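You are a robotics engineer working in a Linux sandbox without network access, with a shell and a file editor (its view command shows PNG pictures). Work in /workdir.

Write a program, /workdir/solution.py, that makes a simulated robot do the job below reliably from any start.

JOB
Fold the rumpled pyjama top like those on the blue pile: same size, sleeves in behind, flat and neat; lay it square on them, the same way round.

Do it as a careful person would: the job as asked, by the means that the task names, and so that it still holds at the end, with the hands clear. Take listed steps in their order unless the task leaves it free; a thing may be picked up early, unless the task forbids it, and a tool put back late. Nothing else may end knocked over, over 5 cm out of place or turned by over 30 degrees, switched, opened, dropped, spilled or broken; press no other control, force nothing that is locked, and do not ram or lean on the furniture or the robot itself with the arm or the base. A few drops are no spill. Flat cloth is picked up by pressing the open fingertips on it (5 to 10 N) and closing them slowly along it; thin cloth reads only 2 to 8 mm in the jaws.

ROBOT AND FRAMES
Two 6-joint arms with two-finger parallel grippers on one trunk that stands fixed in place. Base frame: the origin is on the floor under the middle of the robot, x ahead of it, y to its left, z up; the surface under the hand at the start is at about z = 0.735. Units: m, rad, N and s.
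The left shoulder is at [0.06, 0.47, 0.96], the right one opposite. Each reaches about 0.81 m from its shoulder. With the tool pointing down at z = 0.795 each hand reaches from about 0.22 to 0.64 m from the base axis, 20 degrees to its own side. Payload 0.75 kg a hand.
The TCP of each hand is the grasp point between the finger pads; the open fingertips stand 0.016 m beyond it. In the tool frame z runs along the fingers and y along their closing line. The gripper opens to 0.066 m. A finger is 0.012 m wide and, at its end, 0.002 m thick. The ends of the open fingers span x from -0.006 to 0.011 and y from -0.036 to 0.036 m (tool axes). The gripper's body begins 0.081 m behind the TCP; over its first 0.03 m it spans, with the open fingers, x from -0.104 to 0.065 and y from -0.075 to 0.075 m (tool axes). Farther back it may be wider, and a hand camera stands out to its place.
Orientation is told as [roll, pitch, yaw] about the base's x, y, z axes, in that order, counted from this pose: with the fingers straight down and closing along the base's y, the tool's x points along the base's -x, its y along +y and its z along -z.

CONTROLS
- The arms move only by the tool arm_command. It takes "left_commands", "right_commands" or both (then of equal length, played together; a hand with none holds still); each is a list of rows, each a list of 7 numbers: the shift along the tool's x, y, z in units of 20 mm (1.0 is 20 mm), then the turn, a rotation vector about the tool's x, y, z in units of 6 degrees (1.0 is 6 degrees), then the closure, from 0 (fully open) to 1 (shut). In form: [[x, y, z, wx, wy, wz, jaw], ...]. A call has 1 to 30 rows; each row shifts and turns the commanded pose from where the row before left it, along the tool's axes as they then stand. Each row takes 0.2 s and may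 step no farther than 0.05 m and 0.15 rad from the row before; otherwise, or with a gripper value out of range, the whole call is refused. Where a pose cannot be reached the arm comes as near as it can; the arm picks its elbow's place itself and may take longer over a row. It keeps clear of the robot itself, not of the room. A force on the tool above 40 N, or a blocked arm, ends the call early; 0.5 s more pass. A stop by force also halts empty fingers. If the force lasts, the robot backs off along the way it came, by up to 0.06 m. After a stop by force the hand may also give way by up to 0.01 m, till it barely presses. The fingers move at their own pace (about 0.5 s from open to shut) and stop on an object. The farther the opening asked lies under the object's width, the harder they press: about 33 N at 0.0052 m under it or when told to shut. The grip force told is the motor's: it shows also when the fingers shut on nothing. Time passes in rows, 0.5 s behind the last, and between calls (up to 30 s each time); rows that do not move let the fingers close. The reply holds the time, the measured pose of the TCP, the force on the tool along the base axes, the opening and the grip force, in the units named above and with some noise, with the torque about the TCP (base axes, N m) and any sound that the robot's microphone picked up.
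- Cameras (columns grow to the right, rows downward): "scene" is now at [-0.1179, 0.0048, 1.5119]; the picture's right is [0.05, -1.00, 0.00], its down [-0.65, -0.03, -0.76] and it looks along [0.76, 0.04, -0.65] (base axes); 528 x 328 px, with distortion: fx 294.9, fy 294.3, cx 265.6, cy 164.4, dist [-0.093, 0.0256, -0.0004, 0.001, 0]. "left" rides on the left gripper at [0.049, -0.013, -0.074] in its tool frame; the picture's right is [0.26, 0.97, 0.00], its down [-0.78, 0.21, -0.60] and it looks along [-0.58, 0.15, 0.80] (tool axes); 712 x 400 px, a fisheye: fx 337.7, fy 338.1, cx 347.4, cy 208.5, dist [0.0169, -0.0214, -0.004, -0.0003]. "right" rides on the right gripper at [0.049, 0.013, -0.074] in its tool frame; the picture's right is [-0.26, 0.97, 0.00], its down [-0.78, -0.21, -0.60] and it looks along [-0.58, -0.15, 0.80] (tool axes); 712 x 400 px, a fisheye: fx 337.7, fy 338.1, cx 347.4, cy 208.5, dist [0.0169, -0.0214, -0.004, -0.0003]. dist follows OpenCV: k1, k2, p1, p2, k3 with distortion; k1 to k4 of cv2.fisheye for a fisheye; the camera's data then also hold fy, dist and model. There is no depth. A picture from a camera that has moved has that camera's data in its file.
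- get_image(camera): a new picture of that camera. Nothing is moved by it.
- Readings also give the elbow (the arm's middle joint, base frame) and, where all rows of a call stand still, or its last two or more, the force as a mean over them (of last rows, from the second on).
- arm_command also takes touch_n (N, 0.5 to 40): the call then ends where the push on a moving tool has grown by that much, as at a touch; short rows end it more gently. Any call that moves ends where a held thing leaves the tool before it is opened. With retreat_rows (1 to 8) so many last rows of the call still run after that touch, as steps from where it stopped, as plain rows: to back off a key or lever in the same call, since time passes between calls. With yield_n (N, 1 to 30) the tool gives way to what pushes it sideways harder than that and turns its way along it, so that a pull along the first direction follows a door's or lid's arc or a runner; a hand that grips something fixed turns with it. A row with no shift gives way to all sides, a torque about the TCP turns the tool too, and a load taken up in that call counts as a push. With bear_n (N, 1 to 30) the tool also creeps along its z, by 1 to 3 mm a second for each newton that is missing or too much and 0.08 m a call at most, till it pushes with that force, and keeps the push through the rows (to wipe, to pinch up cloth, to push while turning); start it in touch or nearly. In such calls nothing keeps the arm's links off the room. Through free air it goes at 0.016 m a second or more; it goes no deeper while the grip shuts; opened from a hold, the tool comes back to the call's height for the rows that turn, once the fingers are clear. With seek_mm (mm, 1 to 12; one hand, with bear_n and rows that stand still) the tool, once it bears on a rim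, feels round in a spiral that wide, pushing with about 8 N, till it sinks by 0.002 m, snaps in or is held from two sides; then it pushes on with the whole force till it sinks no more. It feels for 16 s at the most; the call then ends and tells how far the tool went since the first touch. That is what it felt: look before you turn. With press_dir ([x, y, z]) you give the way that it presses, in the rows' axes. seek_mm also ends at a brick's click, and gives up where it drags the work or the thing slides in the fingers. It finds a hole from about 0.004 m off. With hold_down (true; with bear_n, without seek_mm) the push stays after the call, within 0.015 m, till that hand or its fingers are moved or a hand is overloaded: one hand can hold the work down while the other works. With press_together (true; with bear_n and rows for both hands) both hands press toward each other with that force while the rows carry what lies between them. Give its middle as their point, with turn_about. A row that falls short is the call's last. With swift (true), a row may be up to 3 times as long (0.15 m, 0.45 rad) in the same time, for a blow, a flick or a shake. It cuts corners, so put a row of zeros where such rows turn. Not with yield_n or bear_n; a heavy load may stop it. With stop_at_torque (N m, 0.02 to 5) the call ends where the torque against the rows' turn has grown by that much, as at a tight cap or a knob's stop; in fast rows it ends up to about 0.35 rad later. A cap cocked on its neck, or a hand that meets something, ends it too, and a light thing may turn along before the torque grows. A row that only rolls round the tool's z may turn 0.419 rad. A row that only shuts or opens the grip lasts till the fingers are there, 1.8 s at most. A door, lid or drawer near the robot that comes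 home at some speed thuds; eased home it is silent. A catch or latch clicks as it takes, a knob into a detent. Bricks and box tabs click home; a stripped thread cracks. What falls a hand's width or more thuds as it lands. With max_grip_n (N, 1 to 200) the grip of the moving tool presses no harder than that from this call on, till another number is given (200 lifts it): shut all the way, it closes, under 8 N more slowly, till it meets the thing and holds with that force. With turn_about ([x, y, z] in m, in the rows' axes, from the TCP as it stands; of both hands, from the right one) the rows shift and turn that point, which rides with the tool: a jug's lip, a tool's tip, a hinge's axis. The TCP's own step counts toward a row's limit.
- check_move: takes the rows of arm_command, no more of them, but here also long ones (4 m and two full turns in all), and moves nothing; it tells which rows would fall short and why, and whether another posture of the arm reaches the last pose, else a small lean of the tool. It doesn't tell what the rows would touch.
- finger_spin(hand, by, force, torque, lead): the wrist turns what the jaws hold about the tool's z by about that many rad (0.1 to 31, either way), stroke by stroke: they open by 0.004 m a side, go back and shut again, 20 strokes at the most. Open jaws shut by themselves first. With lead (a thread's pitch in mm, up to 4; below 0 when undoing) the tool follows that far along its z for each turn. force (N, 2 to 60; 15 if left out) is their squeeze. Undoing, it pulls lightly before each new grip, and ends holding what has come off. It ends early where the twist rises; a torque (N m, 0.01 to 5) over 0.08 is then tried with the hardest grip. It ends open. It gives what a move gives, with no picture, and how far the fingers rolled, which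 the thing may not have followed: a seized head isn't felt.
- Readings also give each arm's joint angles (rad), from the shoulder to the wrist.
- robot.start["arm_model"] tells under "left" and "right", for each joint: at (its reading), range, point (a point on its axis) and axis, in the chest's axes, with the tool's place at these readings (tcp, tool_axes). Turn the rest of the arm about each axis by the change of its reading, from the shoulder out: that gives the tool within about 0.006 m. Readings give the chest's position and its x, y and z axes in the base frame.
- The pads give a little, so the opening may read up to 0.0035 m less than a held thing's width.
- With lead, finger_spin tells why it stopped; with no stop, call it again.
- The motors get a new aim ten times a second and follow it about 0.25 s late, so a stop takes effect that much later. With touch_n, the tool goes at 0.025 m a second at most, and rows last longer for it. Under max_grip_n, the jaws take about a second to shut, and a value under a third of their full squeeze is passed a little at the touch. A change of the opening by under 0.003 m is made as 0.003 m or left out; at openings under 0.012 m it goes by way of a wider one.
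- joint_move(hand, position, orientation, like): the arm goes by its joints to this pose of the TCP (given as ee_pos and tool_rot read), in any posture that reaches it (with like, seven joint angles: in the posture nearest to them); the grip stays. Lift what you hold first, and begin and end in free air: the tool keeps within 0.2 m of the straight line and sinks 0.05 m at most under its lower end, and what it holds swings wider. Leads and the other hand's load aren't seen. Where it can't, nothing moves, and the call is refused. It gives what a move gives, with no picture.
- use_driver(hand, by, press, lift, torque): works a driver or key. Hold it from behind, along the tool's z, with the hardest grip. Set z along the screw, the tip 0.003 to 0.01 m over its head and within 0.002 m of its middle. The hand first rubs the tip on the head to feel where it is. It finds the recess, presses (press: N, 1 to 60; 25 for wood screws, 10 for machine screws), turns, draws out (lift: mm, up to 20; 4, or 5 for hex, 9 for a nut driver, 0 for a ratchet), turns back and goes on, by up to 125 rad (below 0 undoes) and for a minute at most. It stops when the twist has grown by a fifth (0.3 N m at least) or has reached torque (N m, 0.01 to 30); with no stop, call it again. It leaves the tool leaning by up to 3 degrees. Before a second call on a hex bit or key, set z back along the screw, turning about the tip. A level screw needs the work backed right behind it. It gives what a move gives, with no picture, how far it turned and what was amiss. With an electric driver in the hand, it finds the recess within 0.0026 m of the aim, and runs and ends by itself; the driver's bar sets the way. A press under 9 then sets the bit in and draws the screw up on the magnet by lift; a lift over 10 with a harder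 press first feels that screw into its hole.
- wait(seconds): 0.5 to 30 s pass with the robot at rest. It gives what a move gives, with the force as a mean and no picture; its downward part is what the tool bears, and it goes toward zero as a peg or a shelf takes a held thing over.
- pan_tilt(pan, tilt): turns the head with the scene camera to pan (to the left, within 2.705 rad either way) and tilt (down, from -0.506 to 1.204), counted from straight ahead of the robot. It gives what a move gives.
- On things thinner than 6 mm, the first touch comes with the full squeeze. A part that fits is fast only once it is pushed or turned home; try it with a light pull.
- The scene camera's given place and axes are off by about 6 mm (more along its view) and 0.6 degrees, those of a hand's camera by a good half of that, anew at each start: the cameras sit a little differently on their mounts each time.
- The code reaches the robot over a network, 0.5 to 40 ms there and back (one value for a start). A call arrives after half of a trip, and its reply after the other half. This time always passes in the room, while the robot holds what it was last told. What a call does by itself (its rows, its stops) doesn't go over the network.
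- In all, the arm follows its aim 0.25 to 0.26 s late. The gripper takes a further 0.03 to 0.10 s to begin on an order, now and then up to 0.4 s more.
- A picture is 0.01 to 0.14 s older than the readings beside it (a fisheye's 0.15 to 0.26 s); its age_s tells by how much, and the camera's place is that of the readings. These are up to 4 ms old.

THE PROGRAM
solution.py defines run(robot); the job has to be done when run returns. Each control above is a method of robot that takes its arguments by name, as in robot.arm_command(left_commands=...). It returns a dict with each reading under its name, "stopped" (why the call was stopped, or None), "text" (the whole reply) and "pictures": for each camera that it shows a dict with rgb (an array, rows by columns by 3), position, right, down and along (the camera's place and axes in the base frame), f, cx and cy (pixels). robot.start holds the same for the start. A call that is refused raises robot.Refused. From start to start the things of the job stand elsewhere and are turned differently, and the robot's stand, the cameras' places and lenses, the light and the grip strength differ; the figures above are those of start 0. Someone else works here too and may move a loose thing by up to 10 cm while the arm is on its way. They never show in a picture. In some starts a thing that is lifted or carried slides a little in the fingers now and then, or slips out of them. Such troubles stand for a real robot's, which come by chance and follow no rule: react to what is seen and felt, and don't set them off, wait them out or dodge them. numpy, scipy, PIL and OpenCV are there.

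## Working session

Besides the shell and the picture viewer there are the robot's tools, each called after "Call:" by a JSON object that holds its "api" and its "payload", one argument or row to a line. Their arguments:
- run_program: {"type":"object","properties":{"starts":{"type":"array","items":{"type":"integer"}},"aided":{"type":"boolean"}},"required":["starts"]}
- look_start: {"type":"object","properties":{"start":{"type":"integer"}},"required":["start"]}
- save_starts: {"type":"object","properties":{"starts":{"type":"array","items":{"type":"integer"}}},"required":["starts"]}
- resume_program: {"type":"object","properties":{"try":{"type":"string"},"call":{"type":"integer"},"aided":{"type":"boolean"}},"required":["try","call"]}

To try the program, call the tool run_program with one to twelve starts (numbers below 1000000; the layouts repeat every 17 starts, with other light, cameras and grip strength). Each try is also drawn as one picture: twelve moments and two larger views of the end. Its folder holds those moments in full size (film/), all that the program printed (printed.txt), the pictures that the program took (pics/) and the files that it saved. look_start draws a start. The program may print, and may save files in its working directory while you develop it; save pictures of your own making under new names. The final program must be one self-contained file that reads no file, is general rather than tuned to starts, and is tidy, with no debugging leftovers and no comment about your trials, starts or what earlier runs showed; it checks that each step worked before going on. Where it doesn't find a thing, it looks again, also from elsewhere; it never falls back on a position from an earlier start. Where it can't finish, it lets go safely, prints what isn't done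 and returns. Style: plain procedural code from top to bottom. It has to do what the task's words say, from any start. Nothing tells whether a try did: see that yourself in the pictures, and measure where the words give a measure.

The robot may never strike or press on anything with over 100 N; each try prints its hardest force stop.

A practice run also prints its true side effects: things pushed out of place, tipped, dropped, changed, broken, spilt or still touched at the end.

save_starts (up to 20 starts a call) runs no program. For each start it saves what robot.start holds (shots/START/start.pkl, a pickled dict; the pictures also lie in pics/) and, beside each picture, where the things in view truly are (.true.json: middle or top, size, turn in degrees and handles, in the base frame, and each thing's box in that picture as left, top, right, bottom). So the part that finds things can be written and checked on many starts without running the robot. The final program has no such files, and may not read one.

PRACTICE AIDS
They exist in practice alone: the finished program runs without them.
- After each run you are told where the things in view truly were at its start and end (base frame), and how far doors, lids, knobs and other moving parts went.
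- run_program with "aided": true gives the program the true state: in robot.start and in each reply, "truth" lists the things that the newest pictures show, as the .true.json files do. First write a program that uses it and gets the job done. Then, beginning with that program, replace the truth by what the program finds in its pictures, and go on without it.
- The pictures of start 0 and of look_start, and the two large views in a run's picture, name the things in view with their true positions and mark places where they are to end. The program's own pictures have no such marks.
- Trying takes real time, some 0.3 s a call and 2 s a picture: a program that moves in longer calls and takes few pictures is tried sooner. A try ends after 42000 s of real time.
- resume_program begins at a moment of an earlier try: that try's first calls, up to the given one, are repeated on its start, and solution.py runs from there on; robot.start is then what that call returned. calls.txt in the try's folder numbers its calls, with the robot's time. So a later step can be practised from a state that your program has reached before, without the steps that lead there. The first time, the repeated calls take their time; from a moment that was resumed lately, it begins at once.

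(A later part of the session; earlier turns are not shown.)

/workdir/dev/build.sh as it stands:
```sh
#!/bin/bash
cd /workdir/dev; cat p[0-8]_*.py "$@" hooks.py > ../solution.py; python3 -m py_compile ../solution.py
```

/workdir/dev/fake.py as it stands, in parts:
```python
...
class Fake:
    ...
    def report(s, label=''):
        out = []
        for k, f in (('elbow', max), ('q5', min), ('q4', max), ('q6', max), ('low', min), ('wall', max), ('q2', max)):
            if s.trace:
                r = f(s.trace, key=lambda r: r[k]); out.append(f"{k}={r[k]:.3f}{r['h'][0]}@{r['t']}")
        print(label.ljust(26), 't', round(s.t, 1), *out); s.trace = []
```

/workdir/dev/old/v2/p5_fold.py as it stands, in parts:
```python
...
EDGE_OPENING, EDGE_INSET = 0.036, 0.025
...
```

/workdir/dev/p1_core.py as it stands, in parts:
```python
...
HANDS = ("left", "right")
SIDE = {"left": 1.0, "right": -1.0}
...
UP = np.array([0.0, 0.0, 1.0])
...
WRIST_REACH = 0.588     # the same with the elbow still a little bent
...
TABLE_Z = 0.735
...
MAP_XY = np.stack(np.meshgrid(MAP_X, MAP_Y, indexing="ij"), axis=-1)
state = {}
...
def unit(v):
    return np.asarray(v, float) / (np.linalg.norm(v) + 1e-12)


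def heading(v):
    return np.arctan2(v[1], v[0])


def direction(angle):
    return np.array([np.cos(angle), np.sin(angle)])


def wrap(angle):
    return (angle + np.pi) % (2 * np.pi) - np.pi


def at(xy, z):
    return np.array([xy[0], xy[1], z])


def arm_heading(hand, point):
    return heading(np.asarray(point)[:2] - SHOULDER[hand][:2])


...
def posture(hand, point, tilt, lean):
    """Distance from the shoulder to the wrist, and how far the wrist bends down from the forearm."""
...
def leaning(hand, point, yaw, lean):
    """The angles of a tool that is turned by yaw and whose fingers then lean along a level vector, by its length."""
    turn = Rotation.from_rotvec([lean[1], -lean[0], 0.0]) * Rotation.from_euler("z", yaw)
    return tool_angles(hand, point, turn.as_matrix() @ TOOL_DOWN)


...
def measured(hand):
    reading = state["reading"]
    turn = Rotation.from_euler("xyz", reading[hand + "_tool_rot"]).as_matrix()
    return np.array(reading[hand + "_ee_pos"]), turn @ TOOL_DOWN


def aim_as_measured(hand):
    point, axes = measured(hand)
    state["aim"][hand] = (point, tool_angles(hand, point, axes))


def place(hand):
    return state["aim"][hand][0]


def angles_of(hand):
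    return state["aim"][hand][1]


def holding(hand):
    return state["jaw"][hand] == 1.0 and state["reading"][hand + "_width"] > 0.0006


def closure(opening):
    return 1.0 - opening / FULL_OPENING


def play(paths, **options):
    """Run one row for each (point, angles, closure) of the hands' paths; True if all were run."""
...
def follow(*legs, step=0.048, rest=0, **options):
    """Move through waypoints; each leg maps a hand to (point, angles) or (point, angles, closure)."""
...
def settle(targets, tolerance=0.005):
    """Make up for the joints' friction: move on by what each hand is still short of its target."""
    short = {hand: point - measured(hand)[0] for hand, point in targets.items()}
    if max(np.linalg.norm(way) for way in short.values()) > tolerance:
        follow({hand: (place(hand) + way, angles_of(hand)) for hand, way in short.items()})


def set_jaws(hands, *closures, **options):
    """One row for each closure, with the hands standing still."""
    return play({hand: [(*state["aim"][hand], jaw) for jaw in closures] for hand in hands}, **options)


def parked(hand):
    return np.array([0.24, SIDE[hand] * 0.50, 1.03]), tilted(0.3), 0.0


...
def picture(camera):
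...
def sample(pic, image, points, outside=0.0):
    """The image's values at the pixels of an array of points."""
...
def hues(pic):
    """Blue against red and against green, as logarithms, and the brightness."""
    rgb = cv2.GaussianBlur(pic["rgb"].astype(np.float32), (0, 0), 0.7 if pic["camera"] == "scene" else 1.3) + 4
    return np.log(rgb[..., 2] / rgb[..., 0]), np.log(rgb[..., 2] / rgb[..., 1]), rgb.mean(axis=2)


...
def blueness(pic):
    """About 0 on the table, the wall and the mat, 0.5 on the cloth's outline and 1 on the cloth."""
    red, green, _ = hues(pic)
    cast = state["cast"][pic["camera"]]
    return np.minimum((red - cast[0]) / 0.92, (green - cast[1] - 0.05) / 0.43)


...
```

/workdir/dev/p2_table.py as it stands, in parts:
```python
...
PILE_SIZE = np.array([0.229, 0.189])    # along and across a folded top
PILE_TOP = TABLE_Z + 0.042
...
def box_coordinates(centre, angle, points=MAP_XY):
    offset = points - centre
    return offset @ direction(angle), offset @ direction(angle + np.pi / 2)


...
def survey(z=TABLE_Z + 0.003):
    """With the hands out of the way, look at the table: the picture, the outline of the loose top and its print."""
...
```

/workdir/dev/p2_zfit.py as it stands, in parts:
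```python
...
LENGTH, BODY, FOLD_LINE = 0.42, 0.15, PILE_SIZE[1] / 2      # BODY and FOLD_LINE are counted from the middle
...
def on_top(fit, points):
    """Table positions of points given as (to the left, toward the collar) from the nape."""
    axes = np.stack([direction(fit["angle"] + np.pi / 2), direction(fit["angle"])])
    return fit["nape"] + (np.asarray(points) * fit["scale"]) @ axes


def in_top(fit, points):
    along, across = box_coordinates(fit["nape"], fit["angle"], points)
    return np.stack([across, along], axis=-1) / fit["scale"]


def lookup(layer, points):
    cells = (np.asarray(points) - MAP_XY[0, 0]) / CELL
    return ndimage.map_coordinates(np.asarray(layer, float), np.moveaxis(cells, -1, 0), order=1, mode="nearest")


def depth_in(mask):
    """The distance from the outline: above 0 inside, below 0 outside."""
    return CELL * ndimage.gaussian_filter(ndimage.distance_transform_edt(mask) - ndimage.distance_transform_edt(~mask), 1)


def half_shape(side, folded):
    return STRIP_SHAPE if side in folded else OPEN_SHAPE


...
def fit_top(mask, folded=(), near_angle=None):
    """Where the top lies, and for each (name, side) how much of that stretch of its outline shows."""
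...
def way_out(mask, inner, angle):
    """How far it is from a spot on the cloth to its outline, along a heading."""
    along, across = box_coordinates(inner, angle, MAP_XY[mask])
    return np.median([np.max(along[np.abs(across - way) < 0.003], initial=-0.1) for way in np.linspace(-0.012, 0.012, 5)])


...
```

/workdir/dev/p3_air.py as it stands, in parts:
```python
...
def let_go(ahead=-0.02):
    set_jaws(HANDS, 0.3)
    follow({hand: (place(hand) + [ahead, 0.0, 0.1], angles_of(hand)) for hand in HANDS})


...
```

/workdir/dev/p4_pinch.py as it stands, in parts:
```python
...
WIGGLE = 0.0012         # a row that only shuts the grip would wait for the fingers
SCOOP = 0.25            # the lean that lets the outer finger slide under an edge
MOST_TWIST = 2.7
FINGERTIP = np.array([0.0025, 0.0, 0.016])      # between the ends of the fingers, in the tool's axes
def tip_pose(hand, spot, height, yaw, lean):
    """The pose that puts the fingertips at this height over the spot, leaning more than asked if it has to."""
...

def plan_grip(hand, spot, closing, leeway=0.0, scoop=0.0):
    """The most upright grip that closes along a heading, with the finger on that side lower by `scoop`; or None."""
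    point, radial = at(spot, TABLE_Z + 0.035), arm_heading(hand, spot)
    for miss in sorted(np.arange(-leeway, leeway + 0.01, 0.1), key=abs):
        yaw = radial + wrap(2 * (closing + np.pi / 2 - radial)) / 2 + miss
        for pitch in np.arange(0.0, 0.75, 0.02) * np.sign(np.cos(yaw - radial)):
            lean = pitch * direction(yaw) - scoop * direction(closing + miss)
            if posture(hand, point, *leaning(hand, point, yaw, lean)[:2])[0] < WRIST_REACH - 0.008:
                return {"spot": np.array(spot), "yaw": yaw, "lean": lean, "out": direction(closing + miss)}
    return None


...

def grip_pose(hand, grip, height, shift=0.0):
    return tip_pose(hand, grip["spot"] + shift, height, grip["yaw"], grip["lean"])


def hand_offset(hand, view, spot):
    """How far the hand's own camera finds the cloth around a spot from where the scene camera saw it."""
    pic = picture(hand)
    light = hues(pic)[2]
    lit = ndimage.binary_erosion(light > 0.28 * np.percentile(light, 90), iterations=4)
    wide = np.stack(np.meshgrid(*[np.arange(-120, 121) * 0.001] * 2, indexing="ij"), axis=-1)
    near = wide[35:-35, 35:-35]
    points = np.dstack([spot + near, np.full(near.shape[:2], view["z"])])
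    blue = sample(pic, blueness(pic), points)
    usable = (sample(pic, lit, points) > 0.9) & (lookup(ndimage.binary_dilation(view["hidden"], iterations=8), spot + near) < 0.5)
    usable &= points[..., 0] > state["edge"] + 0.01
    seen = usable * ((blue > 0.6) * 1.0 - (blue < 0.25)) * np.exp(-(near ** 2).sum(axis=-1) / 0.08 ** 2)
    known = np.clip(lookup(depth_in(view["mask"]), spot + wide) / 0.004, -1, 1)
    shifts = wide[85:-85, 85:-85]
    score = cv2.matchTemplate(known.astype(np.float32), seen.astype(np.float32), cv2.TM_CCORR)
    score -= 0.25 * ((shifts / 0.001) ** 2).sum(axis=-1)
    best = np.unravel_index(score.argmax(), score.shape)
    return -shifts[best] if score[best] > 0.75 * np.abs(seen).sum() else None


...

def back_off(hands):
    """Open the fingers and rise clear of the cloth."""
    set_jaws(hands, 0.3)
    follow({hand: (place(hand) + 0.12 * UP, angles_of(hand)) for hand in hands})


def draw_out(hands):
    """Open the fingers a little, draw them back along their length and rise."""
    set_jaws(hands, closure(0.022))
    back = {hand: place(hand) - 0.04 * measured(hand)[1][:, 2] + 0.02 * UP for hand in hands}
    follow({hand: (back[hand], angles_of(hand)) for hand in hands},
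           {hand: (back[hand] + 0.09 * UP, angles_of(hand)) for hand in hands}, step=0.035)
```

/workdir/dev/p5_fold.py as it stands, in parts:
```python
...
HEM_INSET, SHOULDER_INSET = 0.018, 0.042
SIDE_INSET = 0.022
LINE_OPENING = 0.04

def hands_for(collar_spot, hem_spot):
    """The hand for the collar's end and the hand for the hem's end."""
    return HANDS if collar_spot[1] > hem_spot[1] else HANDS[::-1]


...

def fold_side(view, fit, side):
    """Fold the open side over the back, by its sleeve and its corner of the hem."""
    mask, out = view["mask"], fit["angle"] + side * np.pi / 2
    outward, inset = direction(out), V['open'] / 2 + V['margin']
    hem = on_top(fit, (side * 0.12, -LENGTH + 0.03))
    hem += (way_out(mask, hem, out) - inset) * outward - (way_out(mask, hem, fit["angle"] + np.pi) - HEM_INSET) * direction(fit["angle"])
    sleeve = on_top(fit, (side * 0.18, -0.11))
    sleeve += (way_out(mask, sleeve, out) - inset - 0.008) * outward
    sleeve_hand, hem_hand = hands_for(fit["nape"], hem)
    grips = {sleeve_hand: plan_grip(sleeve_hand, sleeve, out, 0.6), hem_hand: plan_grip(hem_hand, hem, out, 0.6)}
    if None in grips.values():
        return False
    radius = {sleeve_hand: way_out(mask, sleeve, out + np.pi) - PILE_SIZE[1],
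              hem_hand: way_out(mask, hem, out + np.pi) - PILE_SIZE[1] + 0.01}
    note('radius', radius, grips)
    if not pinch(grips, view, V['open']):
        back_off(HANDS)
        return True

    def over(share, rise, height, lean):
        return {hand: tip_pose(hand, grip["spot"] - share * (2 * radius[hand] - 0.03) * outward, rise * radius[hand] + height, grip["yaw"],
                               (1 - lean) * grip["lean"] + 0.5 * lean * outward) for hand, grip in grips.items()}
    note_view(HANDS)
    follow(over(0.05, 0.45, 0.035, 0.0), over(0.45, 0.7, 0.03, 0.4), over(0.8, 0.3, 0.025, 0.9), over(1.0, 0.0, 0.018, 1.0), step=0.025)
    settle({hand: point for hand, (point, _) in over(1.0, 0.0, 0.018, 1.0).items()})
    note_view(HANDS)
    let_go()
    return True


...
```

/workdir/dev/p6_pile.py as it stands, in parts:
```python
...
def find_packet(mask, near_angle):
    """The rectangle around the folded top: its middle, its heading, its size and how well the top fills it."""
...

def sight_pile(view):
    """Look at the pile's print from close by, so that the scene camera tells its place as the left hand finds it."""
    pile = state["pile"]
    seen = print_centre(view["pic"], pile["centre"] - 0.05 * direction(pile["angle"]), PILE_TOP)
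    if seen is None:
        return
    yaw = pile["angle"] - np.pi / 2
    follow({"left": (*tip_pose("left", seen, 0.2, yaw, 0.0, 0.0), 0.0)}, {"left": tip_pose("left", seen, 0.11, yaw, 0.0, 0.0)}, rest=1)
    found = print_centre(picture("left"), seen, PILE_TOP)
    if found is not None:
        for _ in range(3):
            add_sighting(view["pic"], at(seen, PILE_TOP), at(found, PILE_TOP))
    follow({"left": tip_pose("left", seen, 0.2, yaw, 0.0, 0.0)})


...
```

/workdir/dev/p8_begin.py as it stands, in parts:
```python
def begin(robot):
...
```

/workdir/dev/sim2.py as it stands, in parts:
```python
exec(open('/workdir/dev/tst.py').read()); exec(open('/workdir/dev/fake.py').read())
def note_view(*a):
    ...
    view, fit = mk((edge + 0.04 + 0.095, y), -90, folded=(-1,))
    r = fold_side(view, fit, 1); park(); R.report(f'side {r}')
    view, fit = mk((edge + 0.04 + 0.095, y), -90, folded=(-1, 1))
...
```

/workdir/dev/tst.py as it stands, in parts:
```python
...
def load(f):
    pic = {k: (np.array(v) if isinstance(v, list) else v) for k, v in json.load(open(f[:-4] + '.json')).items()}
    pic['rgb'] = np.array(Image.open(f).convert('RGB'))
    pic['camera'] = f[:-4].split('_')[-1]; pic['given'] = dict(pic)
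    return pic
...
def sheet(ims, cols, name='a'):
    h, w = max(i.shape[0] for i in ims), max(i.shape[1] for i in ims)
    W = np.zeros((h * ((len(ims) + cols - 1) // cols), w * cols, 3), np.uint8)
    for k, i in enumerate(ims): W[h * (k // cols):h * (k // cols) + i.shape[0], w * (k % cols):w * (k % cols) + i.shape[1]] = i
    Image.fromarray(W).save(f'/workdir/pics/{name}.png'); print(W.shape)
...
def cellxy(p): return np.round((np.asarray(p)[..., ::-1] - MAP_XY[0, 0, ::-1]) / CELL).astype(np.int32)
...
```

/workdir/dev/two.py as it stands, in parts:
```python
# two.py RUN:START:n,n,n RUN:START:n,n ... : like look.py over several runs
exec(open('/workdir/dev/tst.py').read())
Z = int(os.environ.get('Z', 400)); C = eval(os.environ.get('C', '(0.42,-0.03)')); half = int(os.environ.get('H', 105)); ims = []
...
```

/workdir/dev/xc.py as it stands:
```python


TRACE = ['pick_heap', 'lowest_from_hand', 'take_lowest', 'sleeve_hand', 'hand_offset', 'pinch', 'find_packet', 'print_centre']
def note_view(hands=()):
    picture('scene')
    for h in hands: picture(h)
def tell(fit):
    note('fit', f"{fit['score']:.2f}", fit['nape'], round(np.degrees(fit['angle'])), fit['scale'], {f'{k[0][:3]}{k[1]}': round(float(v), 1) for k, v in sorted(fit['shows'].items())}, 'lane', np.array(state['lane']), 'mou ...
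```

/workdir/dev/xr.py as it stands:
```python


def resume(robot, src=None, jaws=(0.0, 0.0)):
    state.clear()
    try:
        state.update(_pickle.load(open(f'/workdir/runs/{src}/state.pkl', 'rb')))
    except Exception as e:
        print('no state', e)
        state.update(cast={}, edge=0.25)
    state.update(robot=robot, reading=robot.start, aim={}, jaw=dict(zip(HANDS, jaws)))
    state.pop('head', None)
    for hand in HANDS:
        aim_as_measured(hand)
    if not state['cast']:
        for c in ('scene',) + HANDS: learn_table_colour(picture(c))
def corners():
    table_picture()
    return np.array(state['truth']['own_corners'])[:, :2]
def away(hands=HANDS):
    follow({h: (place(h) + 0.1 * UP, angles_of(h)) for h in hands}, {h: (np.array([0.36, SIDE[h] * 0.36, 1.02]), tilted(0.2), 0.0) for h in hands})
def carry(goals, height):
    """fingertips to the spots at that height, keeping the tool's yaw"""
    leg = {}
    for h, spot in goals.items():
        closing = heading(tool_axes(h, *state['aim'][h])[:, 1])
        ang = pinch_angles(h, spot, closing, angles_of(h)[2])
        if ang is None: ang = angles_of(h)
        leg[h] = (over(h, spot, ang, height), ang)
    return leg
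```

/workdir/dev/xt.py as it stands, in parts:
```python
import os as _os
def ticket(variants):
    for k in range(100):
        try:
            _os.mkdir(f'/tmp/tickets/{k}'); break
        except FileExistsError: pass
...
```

View /workdir/pics/a.png

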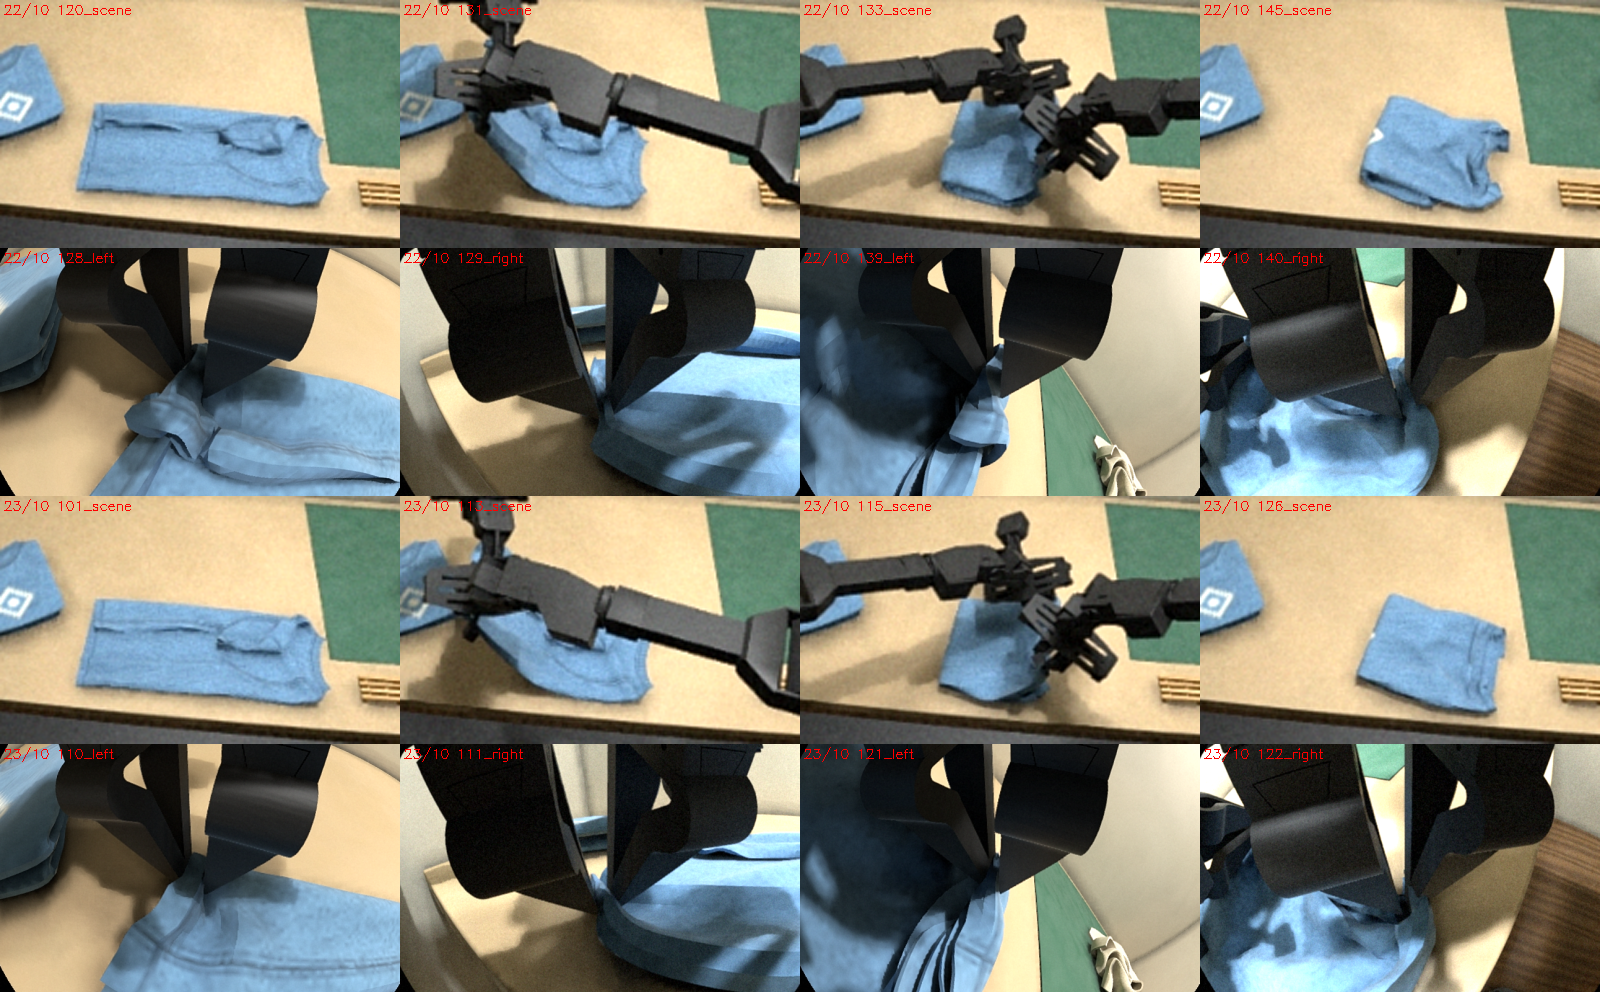

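```bash
cd /workdir/dev
python3 - <<'E'
s=open('p4_pinch.py').read()
a=s.index('def plan_grip'); b=s.index('def grip_pose')
s=s[:a]+'''def plan_grip(hand, spot, closing, leeway=0.0, facing=None):
    """The most upright grip with level fingertips that closes along a heading, its yaw near `facing`; or None."""
    point, radial = at(spot, TABLE_Z + 0.035), arm_heading(hand, spot)
    facing = radial if facing is None else facing
    for miss in sorted(np.arange(-leeway, leeway + 0.01, 0.1), key=abs):
        yaw = facing + wrap(2 * (closing + np.pi / 2 - facing)) / 2 + miss
        for pitch in np.arange(0.0, 0.75, 0.02) * np.sign(np.cos(yaw - radial)):
            lean = pitch * direction(yaw)
            if posture(hand, point, *leaning(hand, point, yaw, lean)[:2])[0] < WRIST_REACH - 0.008:
                return {"spot": np.array(spot), "yaw": yaw, "lean": lean, "out": direction(closing + miss)}
    return None


def plan_edge_grip(hand, inner, out, opening, leeway=0.0, facing=None):
    """A grip with one fingertip on the inner spot and the other beyond the cloth's edge, toward the heading `out`."""
    grip = plan_grip(hand, inner + opening / 2 * direction(out), out, leeway, facing)
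    return grip and dict(grip, spot=inner + opening / 2 * grip["out"], inner=inner)


'''+s[b:]
a=s.index('def hand_offset'); b=s.index('def back_off')
s=s[:a]+'''def find_again(pic, view, spot, expected=(0.0, 0.0), span=35):
    """How far from its place in the view a picture shows the cloth around a spot (within span mm of the expected)."""
    light = hues(pic)[2]
    lit = ndimage.binary_erosion(light > 0.28 * np.percentile(light, 90), iterations=1 if pic["camera"] == "scene" else 4)
    wide = np.stack(np.meshgrid(*[np.arange(-85 - span, 86 + span) * 0.001] * 2, indexing="ij"), axis=-1)
    near = wide[span:-span, span:-span]
    points = np.dstack([spot + expected + near, np.full(near.shape[:2], view["z"])])
    blue = sample(pic, blueness(pic), points)
    usable = (sample(pic, lit, points) > 0.9) & (points[..., 0] > state["edge"] + 0.01)
    usable &= lookup(ndimage.binary_dilation(view["hidden"], iterations=8), points[..., :2]) < 0.5
    seen = usable * ((blue > 0.6) * 1.0 - (blue < 0.25)) * np.exp(-(near ** 2).sum(axis=-1) / 0.08 ** 2)
    known = np.clip(lookup(depth_in(view["mask"]), spot + wide) / 0.004, -1, 1)
    shifts = wide[85:-85, 85:-85]
    score = cv2.matchTemplate(known.astype(np.float32), seen.astype(np.float32), cv2.TM_CCORR)
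    score -= 300 * ((shifts / (0.001 * span)) ** 2).sum(axis=-1)
    best = np.unravel_index(score.argmax(), score.shape)
    return expected - shifts[best] if score[best] > 0.75 * np.abs(seen).sum() else None


def pinch(grips, view, opening):
    """Press the open fingertips on the cloth and close them slowly."""
    jaw = closure(opening)
    follow({hand: (*grip_pose(hand, grip, 0.13), jaw) for hand, grip in grips.items()},
           {hand: grip_pose(hand, grip, 0.045) for hand, grip in grips.items()}, rest=1)
    for hand, grip in grips.items():
        grip["offset"] = find_again(picture(hand), view, grip["spot"])
        if grip["offset"] is None:
            return False
        add_sighting(view["pic"], at(grip["spot"], view["z"]), at(grip["spot"] + grip["offset"], view["z"]))
        grip["spot"] = grip["spot"] + grip["offset"]
    short = {hand: place(hand) - measured(hand)[0] for hand in grips}
    poses = {hand: grip_pose(hand, grip, view["z"] - TABLE_Z + 0.014) for hand, grip in grips.items()}
    follow({hand: (point + short[hand], angles) for hand, (point, angles) in poses.items()}, step=0.02)
    settle({hand: at(point, measured(hand)[0][2]) for hand, (point, _) in poses.items()}, 0.004)
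    widths = [opening] * 6 + list(np.arange(opening - 0.008, 0.012, -0.008)) + [0.0]
    paths = {hand: [(place(hand) + WIGGLE * measured(hand)[1][:, 0] * (row > 4 and (len(widths) - row) % 2 == 0),
                     angles_of(hand), closure(width)) for row, width in enumerate(widths)] for hand in grips}
    down = unit(sum(-measured(hand)[1][2] for hand in grips))
    play(paths, bear_n=7.0, press_dir=[float(v) for v in down])
    for hand, grip in grips.items():
        state["aim"][hand] = (at(place(hand), measured(hand)[0][2] - 0.008), angles_of(hand))
        grip["spot"] = (measured(hand)[0] + measured(hand)[1] @ FINGERTIP)[:2]
    return all(holding(hand) for hand in grips)


'''+s[b:]
s=s[:s.index('def draw_out')].rstrip()+'\n'
s=s.replace('SCOOP = 0.25            # the lean that lets the outer finger slide under an edge\n','')
open('p4_pinch.py','w').write(s)

s=open('p5_fold.py').read()
a=s.index('def fold_side'); 
s=s[:a]+'''def inside_corner(mask, start, end, aside, from_end, from_side):
    """The spot that lies so far within the cloth's outline toward the headings `end` and `aside`."""
    spot = start + (way_out(mask, start, aside) - from_side) * direction(aside)
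    return spot + (way_out(mask, spot, end) - from_end) * direction(end)


def fold_side(view, fit, side):
    """Fold the open side over the back, by its sleeve and its corner of the hem."""
    mask, out = view["mask"], fit["angle"] + side * np.pi / 2
    outward = direction(out)
    hem = inside_corner(mask, on_top(fit, (side * 0.1, 0.03 - LENGTH)), fit["angle"] + np.pi, out, HEM_INSET, V['hem'])
    sleeve = on_top(fit, (side * 0.18, -0.104))
    sleeve += (way_out(mask, sleeve, out) - V['sleeve']) * outward
    sleeve_hand, hem_hand = hands_for(fit["nape"], hem)
    grips = {hand: plan_edge_grip(hand, spot, out, EDGE_OPENING, 0.6) for hand, spot in ((sleeve_hand, sleeve), (hem_hand, hem))}
    if None in grips.values():
        return False
    radius = {sleeve_hand: way_out(mask, sleeve, out + np.pi) - PILE_SIZE[1] - 0.002,
              hem_hand: way_out(mask, hem, out + np.pi) - PILE_SIZE[1] + 0.008}
    note('radius', radius)
    if not pinch(grips, view, EDGE_OPENING):
        back_off(HANDS)
        return True

    def over(share, rise, height, lean):
        return {hand: tip_pose(hand, grip["spot"] - share * (2 * radius[hand] + 0.02) * outward, rise * (radius[hand] + 0.025) + height,
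                               grip["yaw"], (1 - lean) * grip["lean"] + 0.5 * lean * outward) for hand, grip in grips.items()}
    follow(over(0.05, 0.45, 0.035, 0.0), over(0.45, 0.7, 0.03, 0.4), over(0.8, 0.3, 0.025, 0.9), over(1.0, 0.0, 0.018, 1.0), step=0.025)
    settle({hand: point for hand, (point, _) in over(1.0, 0.0, 0.018, 1.0).items()})
    note_view(HANDS)
    let_go()
    return True


def fold_hem_over(view, fit):
    """Lift the hem by its corners, which draws the collar within reach, and lay it on the shoulders."""
    mask, along, end = view["mask"], direction(fit["angle"]), fit["angle"] + np.pi
    middle, grips, depths = on_top(fit, (0.0, 0.04 - LENGTH)), {}, {"left": 0.038, "right": 0.029}
    for hand, slant, from_side in (("left", 0.0, SIDE_INSET), ("right", 0.78, 0.036)):
        inner = inside_corner(mask, middle, end, end - SIDE[hand] * np.pi / 2, depths[hand], from_side)
        grips[hand] = plan_edge_grip(hand, inner, end + slant, EDGE_OPENING, 0.5)
    if None in grips.values():
        return False
    if not pinch(grips, view, EDGE_OPENING):
        back_off(HANDS)
        return True

    def hold(spots, way, height, share):
        poses = {}
        for hand, grip in grips.items():
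            spot = spots[hand] + way * along
            yaw = grip["yaw"] - 2 * share * wrap(heading(grip["out"]) - end)
            poses[hand] = tip_pose(hand, spot, height, yaw, (1 - share) * grip["lean"] + 0.2 * share * direction(arm_heading(hand, spot)))
        return poses
    starts = {hand: grip["inner"] + grip["offset"] for hand, grip in grips.items()}
    follow(hold(starts, -0.02, 0.1, 0.2), hold(starts, -0.02, 0.23, 0.4), step=0.035, rest=1)
    drawn = find_again(dict(view["pic"], rgb=picture("scene")["rgb"]), view, fit["nape"] - 0.02 * along, -0.09 * along, 70)
    if drawn is None:
        drawn = -0.09 * along
    hem_middle = in_top(fit, middle + (way_out(mask, middle, end - np.pi / 2) - way_out(mask, middle, end + np.pi / 2)) / 2 * direction(end - np.pi / 2))[0]
    goals = {hand: on_top(fit, (in_top(fit, grip["inner"])[0] - hem_middle, -0.012 - depths[hand])) + drawn + grip["offset"]
             for hand, grip in grips.items()}
    note('drawn', drawn, goals)
    follow(hold(goals, -0.15, 0.19, 0.6), hold(goals, -0.06, 0.08, 0.9), hold(goals, -0.015, 0.035, 1.0), hold(goals, 0.0, 0.022, 1.0), step=0.035)
    settle({hand: point for hand, (point, _) in hold(goals, 0.0, 0.022, 1.0).items()})
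    note_view(HANDS)
    set_jaws(HANDS, closure(0.03))
    follow({hand: (place(hand) + at(0.01 * along, 0.1), angles_of(hand)) for hand in HANDS})
    return True
'''
s=s.replace('LINE_OPENING = 0.04','LINE_OPENING, EDGE_OPENING = 0.04, 0.05')
open('p5_fold.py','w').write(s)

s=open('p6_pile.py').read()
s=s[:s.index('def sight_pile')]+'''def slide(hand, spot, top, goal, turn):
    """Press the open fingertips on the middle of a flat thing and move it over the table with them."""
    yaw = (arm_heading(hand, spot) + arm_heading(hand, goal) - turn) / 2

    def pose(share, height):
        return (*tip_pose(hand, spot + share * (goal - spot), top - TABLE_Z + height, yaw + share * turn, (0.0, 0.0)), 0.0)
    follow({hand: pose(0.0, 0.1)}, {hand: pose(0.0, 0.012)})
    count = int(max(np.linalg.norm(goal - spot) / 0.02, abs(turn) / 0.09)) + 1
    play({hand: [pose(share, 0.012) for share in np.append(np.zeros(5), np.linspace(0, 1, count + 1))]}, bear_n=8.0)
    note_view([hand])
    aim_as_measured(hand)
    follow({hand: (place(hand) + 0.1 * UP, angles_of(hand))})


def lay_on_pile(view, packet):
    """Lift the folded top by both corners of its open end and lay it on the pile, its front up."""
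    mask, end, grips = view["mask"], packet["angle"], {}
    middle = packet["centre"] + 0.06 * direction(end)
    for hand in HANDS:
        inner = inside_corner(mask, middle, end, end - SIDE[hand] * np.pi / 2, V['depth'], SIDE_INSET)
        grips[hand] = plan_edge_grip(hand, inner, end, V['open'], 0.3, SIDE[hand] * np.pi / 2)
    if None in grips.values():
        return False
    if not pinch(grips, view, V['open']):
        back_off(HANDS)
        return True
    note_view(HANDS)
    pile = state["pile"]
    ahead, turn = direction(pile["angle"]), wrap(pile["angle"] - end - np.pi)
    held = {hand: box_coordinates(packet["centre"], end, grip["inner"]) for hand, grip in grips.items()}
    hanging = packet["size"][0] / 2 + np.mean([along for along, _ in held.values()])

    def over_pile(way, height):
        poses = {}
        for hand, grip in grips.items():
            along, across = held[hand]
            spot = pile["centre"] + grip["offset"] + (along + way) * ahead - (across - 0.003 * SIDE[hand]) * direction(pile["angle"] + np.pi / 2)
            poses[hand] = tip_pose(hand, spot, PILE_TOP - TABLE_Z + height, grip["yaw"] + turn, 0.05 * direction(arm_heading(hand, spot)))
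        return poses
    follow(*[{hand: grip_pose(hand, grip, height, -way * direction(end)) for hand, grip in grips.items()}
             for way, height in ((0.02, 0.08), (0.08, hanging + 0.1))], step=0.035)
    follow(over_pile(0.01 - hanging, hanging + 0.06), step=0.03, rest=2)
    note_view(HANDS)
    follow(over_pile(0.01 - hanging, hanging + 0.005), over_pile(-0.125, 0.145), over_pile(-0.03, 0.05), over_pile(0.0, 0.02), step=0.025)
    settle({hand: point for hand, (point, _) in over_pile(0.0, 0.02).items()})
    note_view(HANDS)
    set_jaws(HANDS, closure(0.03))
    follow({hand: (place(hand) + at(0.01 * ahead, 0.1), angles_of(hand)) for hand in HANDS})
    return True
'''
open('p6_pile.py','w').write(s)
s=open('xc.py').read().replace("'hand_offset'","'find_again'"); open('xc.py','w').write(s)
E
cat > x9.py <<'E'
V = dict(hem=0.038, sleeve=0.032, depth=0.04, open=0.056)
def run(robot):
    resume(robot, '021_start10')
    view = survey()
    fit = fit_top(view['mask'], (-1,), -np.pi / 2); tell(fit); widths(view, fit)
    fold_side(view, fit, 1)
    view = survey()
    fit = fit_top(view['mask'], (1, -1), fit['angle']); tell(fit); widths(view, fit)
    fold_hem_over(view, fit)
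    view = survey(TABLE_Z + 0.008)
    packet = find_packet(view['mask'], fit['angle'])
    home = dict(state['pile'])
    slide('right', packet['centre'], TABLE_Z + 0.01, np.array([state['edge'] + 0.155, -0.13]), wrap(np.pi - packet['angle']))
    follow({'right': parked('right')})
    slide('left', home['centre'], PILE_TOP, np.array([state['edge'] + 0.13, 0.09]), -home['angle'])
    view = survey(TABLE_Z + 0.008)
    note(state['pile'])
    packet = find_packet(view['mask'], np.pi)
    lay_on_pile(view, packet)
    follow({h: parked(h) for h in HANDS}); picture('scene')
    slide('left', state['pile']['centre'], PILE_TOP + 0.01, home['centre'], home['angle'] - state['pile']['angle'])
    follow({h: parked(h) for h in HANDS}); picture('scene')
E
./build.sh xr.py xc.py xt.py x9.py
cat > sim3.py <<'E'
exec(open('/workdir/dev/tst.py').read()); exec(open('/workdir/dev/fake.py').read())
V = dict(hem=0.038, sleeve=0.032, depth=0.04, open=0.056)
def note_view(*a): pass
def note(*a):
    if VERB: print('   ', *a)
def find_again(pic, view, spot, expected=(0.0, 0.0), span=35): return np.array(expected)
def add_sighting(*a): pass
def poly(fit, folded):
    im = np.zeros(MAP_XY.shape[:2], np.uint8)
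    cv2.fillPoly(im, [cellxy(on_top(fit, [(s * a, b) for s in (1, -1) for (a, b), _ in half_shape(s, folded)[::s]]))], 1); return im > 0
def mk(nape, angle, hem=1, folded=()):
    fit = dict(nape=np.array(nape), angle=np.radians(angle), scale=np.ones(2), shows={('hem', 1): hem, ('hem', -1): hem})
    return dict(mask=poly(fit, folded), pic={}, z=0.738), fit
def park(): follow({h: parked(h) for h in HANDS})
_pg = plan_grip
def plan_grip(*a, **k):
    g = _pg(*a, **k)
    if VERB: print('   grip', a[0], a[1], None if g is None else (round(np.degrees(g['yaw'])), g['lean'], round(np.degrees(heading(g['out'])))), 'closing', round(np.degrees(a[2])))
    return g
VERB = len(sys.argv) > 1
for edge, y in ((0.25, -0.25), (0.30, -0.24)):
    R = Fake(); begin(R); state.update(edge=edge, lane=(-0.3, 0.25)); park(); R.trace = []
    print('==', edge, y)
    view, fit = mk((edge + 0.04 + 0.095, y), -90, folded=(-1,))
    r = fold_side(view, fit, 1); park(); R.report(f'side {r}')
    view, fit = mk((edge + 0.04 + 0.095, y), -90, folded=(-1, 1))
    r = fold_hem_over(view, fit); park(); R.report(f'hem {r}')
    c = np.array([edge + 0.155, -0.13])
    slide('right', np.array([edge + 0.135, -0.04]), 0.745, c, -np.pi / 2); park(); R.report('slide')
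    slide('left', np.array([0.58, 0.3]), PILE_TOP, np.array([edge + 0.13, 0.09]), -0.5); park(); R.report('fetch')
    state['pile'] = dict(centre=np.array([edge + 0.13, 0.09]), angle=0.0)
    a, b = box_coordinates(c, np.pi)
    view['mask'] = (np.abs(a) < 0.1145) & (np.abs(b) < 0.0945)
    r = lay_on_pile(view, dict(centre=c, angle=np.pi, size=PILE_SIZE)); park(); R.report(f'lay {r}')
E
python3 sim3.py v; python3 -c "
import pickle; s=pickle.load(open('/workdir/shots/0/start.pkl','rb')); m=s['arm_model']['right']; print([j['range'] for j in m['joints']] if 'joints' in m else m)"
```

```text
== 0.25 -0.25
   grip right [ 0.617 -0.146] (84, array([0.07 , 0.697]), -6) closing 0
   grip left [0.521 0.152] (-90, array([ 0., -0.]), 0) closing 0
    radius {'right': np.float64(0.11100000000000027), 'left': np.float64(0.025000000000000237)}
side True                  t 19.5 elbow=0.532r@16.2 q5=0.519l@13.7 q4=0.916r@13.7 q6=1.519r@7.1 low=0.050r@7.1 wall=0.588l@16.2 q2=2.201r@16.2
   grip left [0.458 0.157] (0, array([ 0., -0.]), 90) closing 90
   grip right [0.308 0.159] (45, array([0.412, 0.408]), 135) closing 135
    drawn [-0.    0.09] {'left': array([ 0.458, -0.11 ]), 'right': array([ 0.326, -0.119])}
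hem True                   t 38.4 elbow=0.553r@19.5 q5=0.527r@32.4 q4=0.415r@24.7 q6=1.722r@29.5 low=0.044l@32.4 wall=0.588l@34.9 q2=2.210r@19.5
slide                      t 51.2 elbow=0.511r@38.4 q5=0.966r@42.3 q4=0.000r@48.7 q6=0.713r@38.4 low=0.127r@42.3 wall=0.588l@48.7 q2=2.203r@48.7
fetch                      t 62.4 elbow=0.509l@59.7 q5=1.065l@53.9 q4=0.000r@59.7 q6=0.028l@53.9 low=0.159l@51.2 wall=0.588l@59.7 q2=2.203l@59.7
   grip left [ 0.304 -0.058] (90, array([-0.  , -0.02]), 180) closing 180
   grip right [ 0.304 -0.202] (-90, array([-0.,  0.]), 180) closing 180
lay True                   t 84.6 elbow=0.528l@62.4 q5=0.650r@66.5 q4=0.345l@70.3 q6=2.700r@75.5 low=0.112l@66.5 wall=0.588l@81.3 q2=2.201l@81.3
== 0.3 -0.24
   grip right [ 0.667 -0.136] (56, array([0.407, 0.594]), -34) closing 0
   grip left [0.571 0.162] (-90, array([ 0.  , -0.18]), 0) closing 0
    radius {'right': np.float64(0.11100000000000027), 'left': np.float64(0.025000000000000182)}
side True                  t 19.5 elbow=0.521r@16.2 q5=0.512r@9.8 q4=0.842r@13.7 q6=1.139l@7.1 low=0.048r@7.1 wall=0.588l@16.2 q2=2.201l@16.2
   grip left [0.508 0.167] (0, array([ 0., -0.]), 90) closing 90
   grip right [0.358 0.169] (50, array([0.459, 0.555]), 140) closing 135
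    drawn [-0.    0.09] {'left': array([ 0.508, -0.1  ]), 'right': array([ 0.376, -0.109])}
hem True                   t 38.6 elbow=0.546r@19.5 q5=0.386l@32.6 q4=0.457r@24.7 q6=1.752r@29.5 low=0.022l@32.6 wall=0.588l@35.1 q2=2.207r@19.5
slide                      t 51.4 elbow=0.505r@38.6 q5=1.040r@38.6 q4=0.000r@38.6 q6=0.714r@47.8 low=0.127r@42.5 wall=0.588l@48.9 q2=2.203r@48.9
fetch                      t 62.2 elbow=0.501l@59.5 q5=1.098l@59.5 q4=0.000l@59.5 q6=0.009l@58.4 low=0.159l@54.1 wall=0.588l@59.5 q2=2.203r@59.5
   grip left [ 0.354 -0.058] (90, array([-0.  , -0.16]), 180) closing 180
   grip right [ 0.354 -0.202] (-90, array([-0.,  0.]), 180) closing 180
lay True                   t 84.4 elbow=0.521l@62.2 q5=0.723r@66.3 q4=0.536l@70.1 q6=2.641r@72.6 low=0.094l@66.3 wall=0.588l@81.1 q2=2.201r@81.1
{'at': [1.04283, 0.16808, 0.0, 1.28875, 0.00209, 1.69768, 1.04179], 'range': [[-3.05433, 3.05433], [-1.81514, 1.22173], [0.0, 0.0], [0.03491, 3.10669], [-3.05433, 3.05433], [-1.8326, 2.19911], [-3.05433, 3.05433]], 'point': [[0.06, -0.47, -0.048], [0.06, -0.47, 0.0], [0.06, -0.47, 0.0], [0.1149, -0.3759, 0.2858], [0.215, -0.2043, 0.3086], [0.265, -0.1185, 0.3199], [0.2641, -0.1195, 0.2152]], 'axis': [[0.0, 0.0, 1.0], [-0.8638, 0.5038, 0.0], [0.0, 0.0, 0.0], [-0.8638, 0.5038, 0.0], [0.5005, 0.8582, 0.1137], [-0.864, 0.5036, 0.0022], [-0.0083, -0.01, -0.9999]], 'slides': [False, False, False, False, False, False, False], 'tcp': [0.2634, -0.1205, 0.1202], 'tool_axes': [[-1.0, -0.0004, 0.0075], [-0.0005, 1.0, -0.01], [-0.0075, -0.01, -0.9999]]}
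```

```bash
cd /workdir/dev; python3 - <<'E'
s=open('p4_pinch.py').read()
a=s.index('    for miss in sorted'); b=s.index('def plan_edge_grip')
s=s[:a]+'''    grips = []
    for miss in np.linspace(-leeway, leeway, 11):
        yaw = facing + wrap(2 * (closing + np.pi / 2 - facing)) / 2 + miss
        for pitch in np.arange(0.0, 0.75, 0.02) * np.sign(np.cos(yaw - radial)):
            lean = pitch * direction(yaw)
            if posture(hand, point, *leaning(hand, point, yaw, lean)[:2])[0] < WRIST_REACH - 0.008:
                grips.append({"spot": np.array(spot), "yaw": yaw, "lean": lean, "out": direction(closing + miss),
                              "cost": pitch ** 2 + miss ** 2})
                break
    return min(grips, key=lambda grip: grip["cost"], default=None)


'''+s[b:]
open('p4_pinch.py','w').write(s)
s=open('p5_fold.py').read()
s=s.replace('''    grips = {hand: plan_edge_grip(hand, spot, out, EDGE_OPENING, 0.6) for hand, spot in ((sleeve_hand, sleeve), (hem_hand, hem))}
''','''    grips = {sleeve_hand: plan_edge_grip(sleeve_hand, sleeve, out - side * 0.25, EDGE_OPENING, 0.6),
             hem_hand: plan_edge_grip(hem_hand, hem, out, EDGE_OPENING, 0.6)}
''')
open('p5_fold.py','w').write(s)
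E
python3 sim3.py v | grep grip; ./build.sh xr.py xc.py xt.py x9.py
```

```text
   grip right [ 0.616 -0.152] (69, array([0.152, 0.392]), -21) closing -14
   grip left [0.521 0.152] (-90, array([ 0., -0.]), 0) closing 0
   grip left [0.458 0.157] (0, array([ 0., -0.]), 90) closing 90
   grip right [0.308 0.159] (50, array([0.344, 0.416]), 140) closing 135
   grip left [ 0.304 -0.058] (90, array([-0.  , -0.02]), 180) closing 180
   grip right [ 0.304 -0.202] (-90, array([-0.,  0.]), 180) closing 180
   grip right [ 0.666 -0.142] (55, array([0.401, 0.574]), -35) closing -14
   grip left [0.571 0.162] (-90, array([ 0.  , -0.18]), 0) closing 0
   grip left [0.508 0.167] (0, array([ 0., -0.]), 90) closing 90
   grip right [0.358 0.169] (50, array([0.459, 0.555]), 140) closing 135
   grip left [ 0.354 -0.058] (93, array([ 0.008, -0.14 ]), -177) closing 180
   grip right [ 0.354 -0.202] (-90, array([-0.,  0.]), 180) closing 180
```

Call:
{"api": "resume_program", "payload": {
  "try": "021_start10",
  "call": 59,
  "aided": true
}}

```text
start 10: the program ran to its end; ended at 194 s after 64 calls; force stops 0; side effects: pj pile was pushed out of place; picture: runs/024_start10/film.png
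truly, at the start (base frame, m): rumpled pyjama top middle [0.475, -0.005, 0.757], its own corners (two of the hem, then the upper outer ends) [[0.427, -0.033, 0.738], [0.478, 0.001, 0.737], [0.514, -0.063, 0.736], [0.42, 0.105, 0.736]], the middle of its top edge [0.517, 0.035, 0.737], 22% lying open; folded pyjama top middle [0.478, 0.344, 0.766], turned -59.0 degrees; folded pyjama top middle [0.484, 0.349, 0.745], turned -61.0 degrees; slatted drainer middle [0.32, -0.355, 0.744], turned 0.0 degrees; pink soap middle [0.32, -0.47, 0.747], turned 0.0 degrees
truly, at the end (base frame, m): rumpled pyjama top middle [0.4, -0.095, 0.747], its own corners (two of the hem, then the upper outer ends) [[0.325, -0.062, 0.747], [0.313, -0.131, 0.746], [0.379, -0.067, 0.751], [0.368, -0.155, 0.74]], the middle of its top edge [0.277, -0.109, 0.737], 30% lying open; pink soap middle [0.32, -0.47, 0.747], turned 0.0 degrees; soap dish middle [0.32, -0.595, 0.75], turned 0.0 degrees; slatted drainer middle [0.32, -0.355, 0.744], turned 0.0 degrees; soap lid middle [0.32, -0.72, 0.759], turned 0.0 degrees
```

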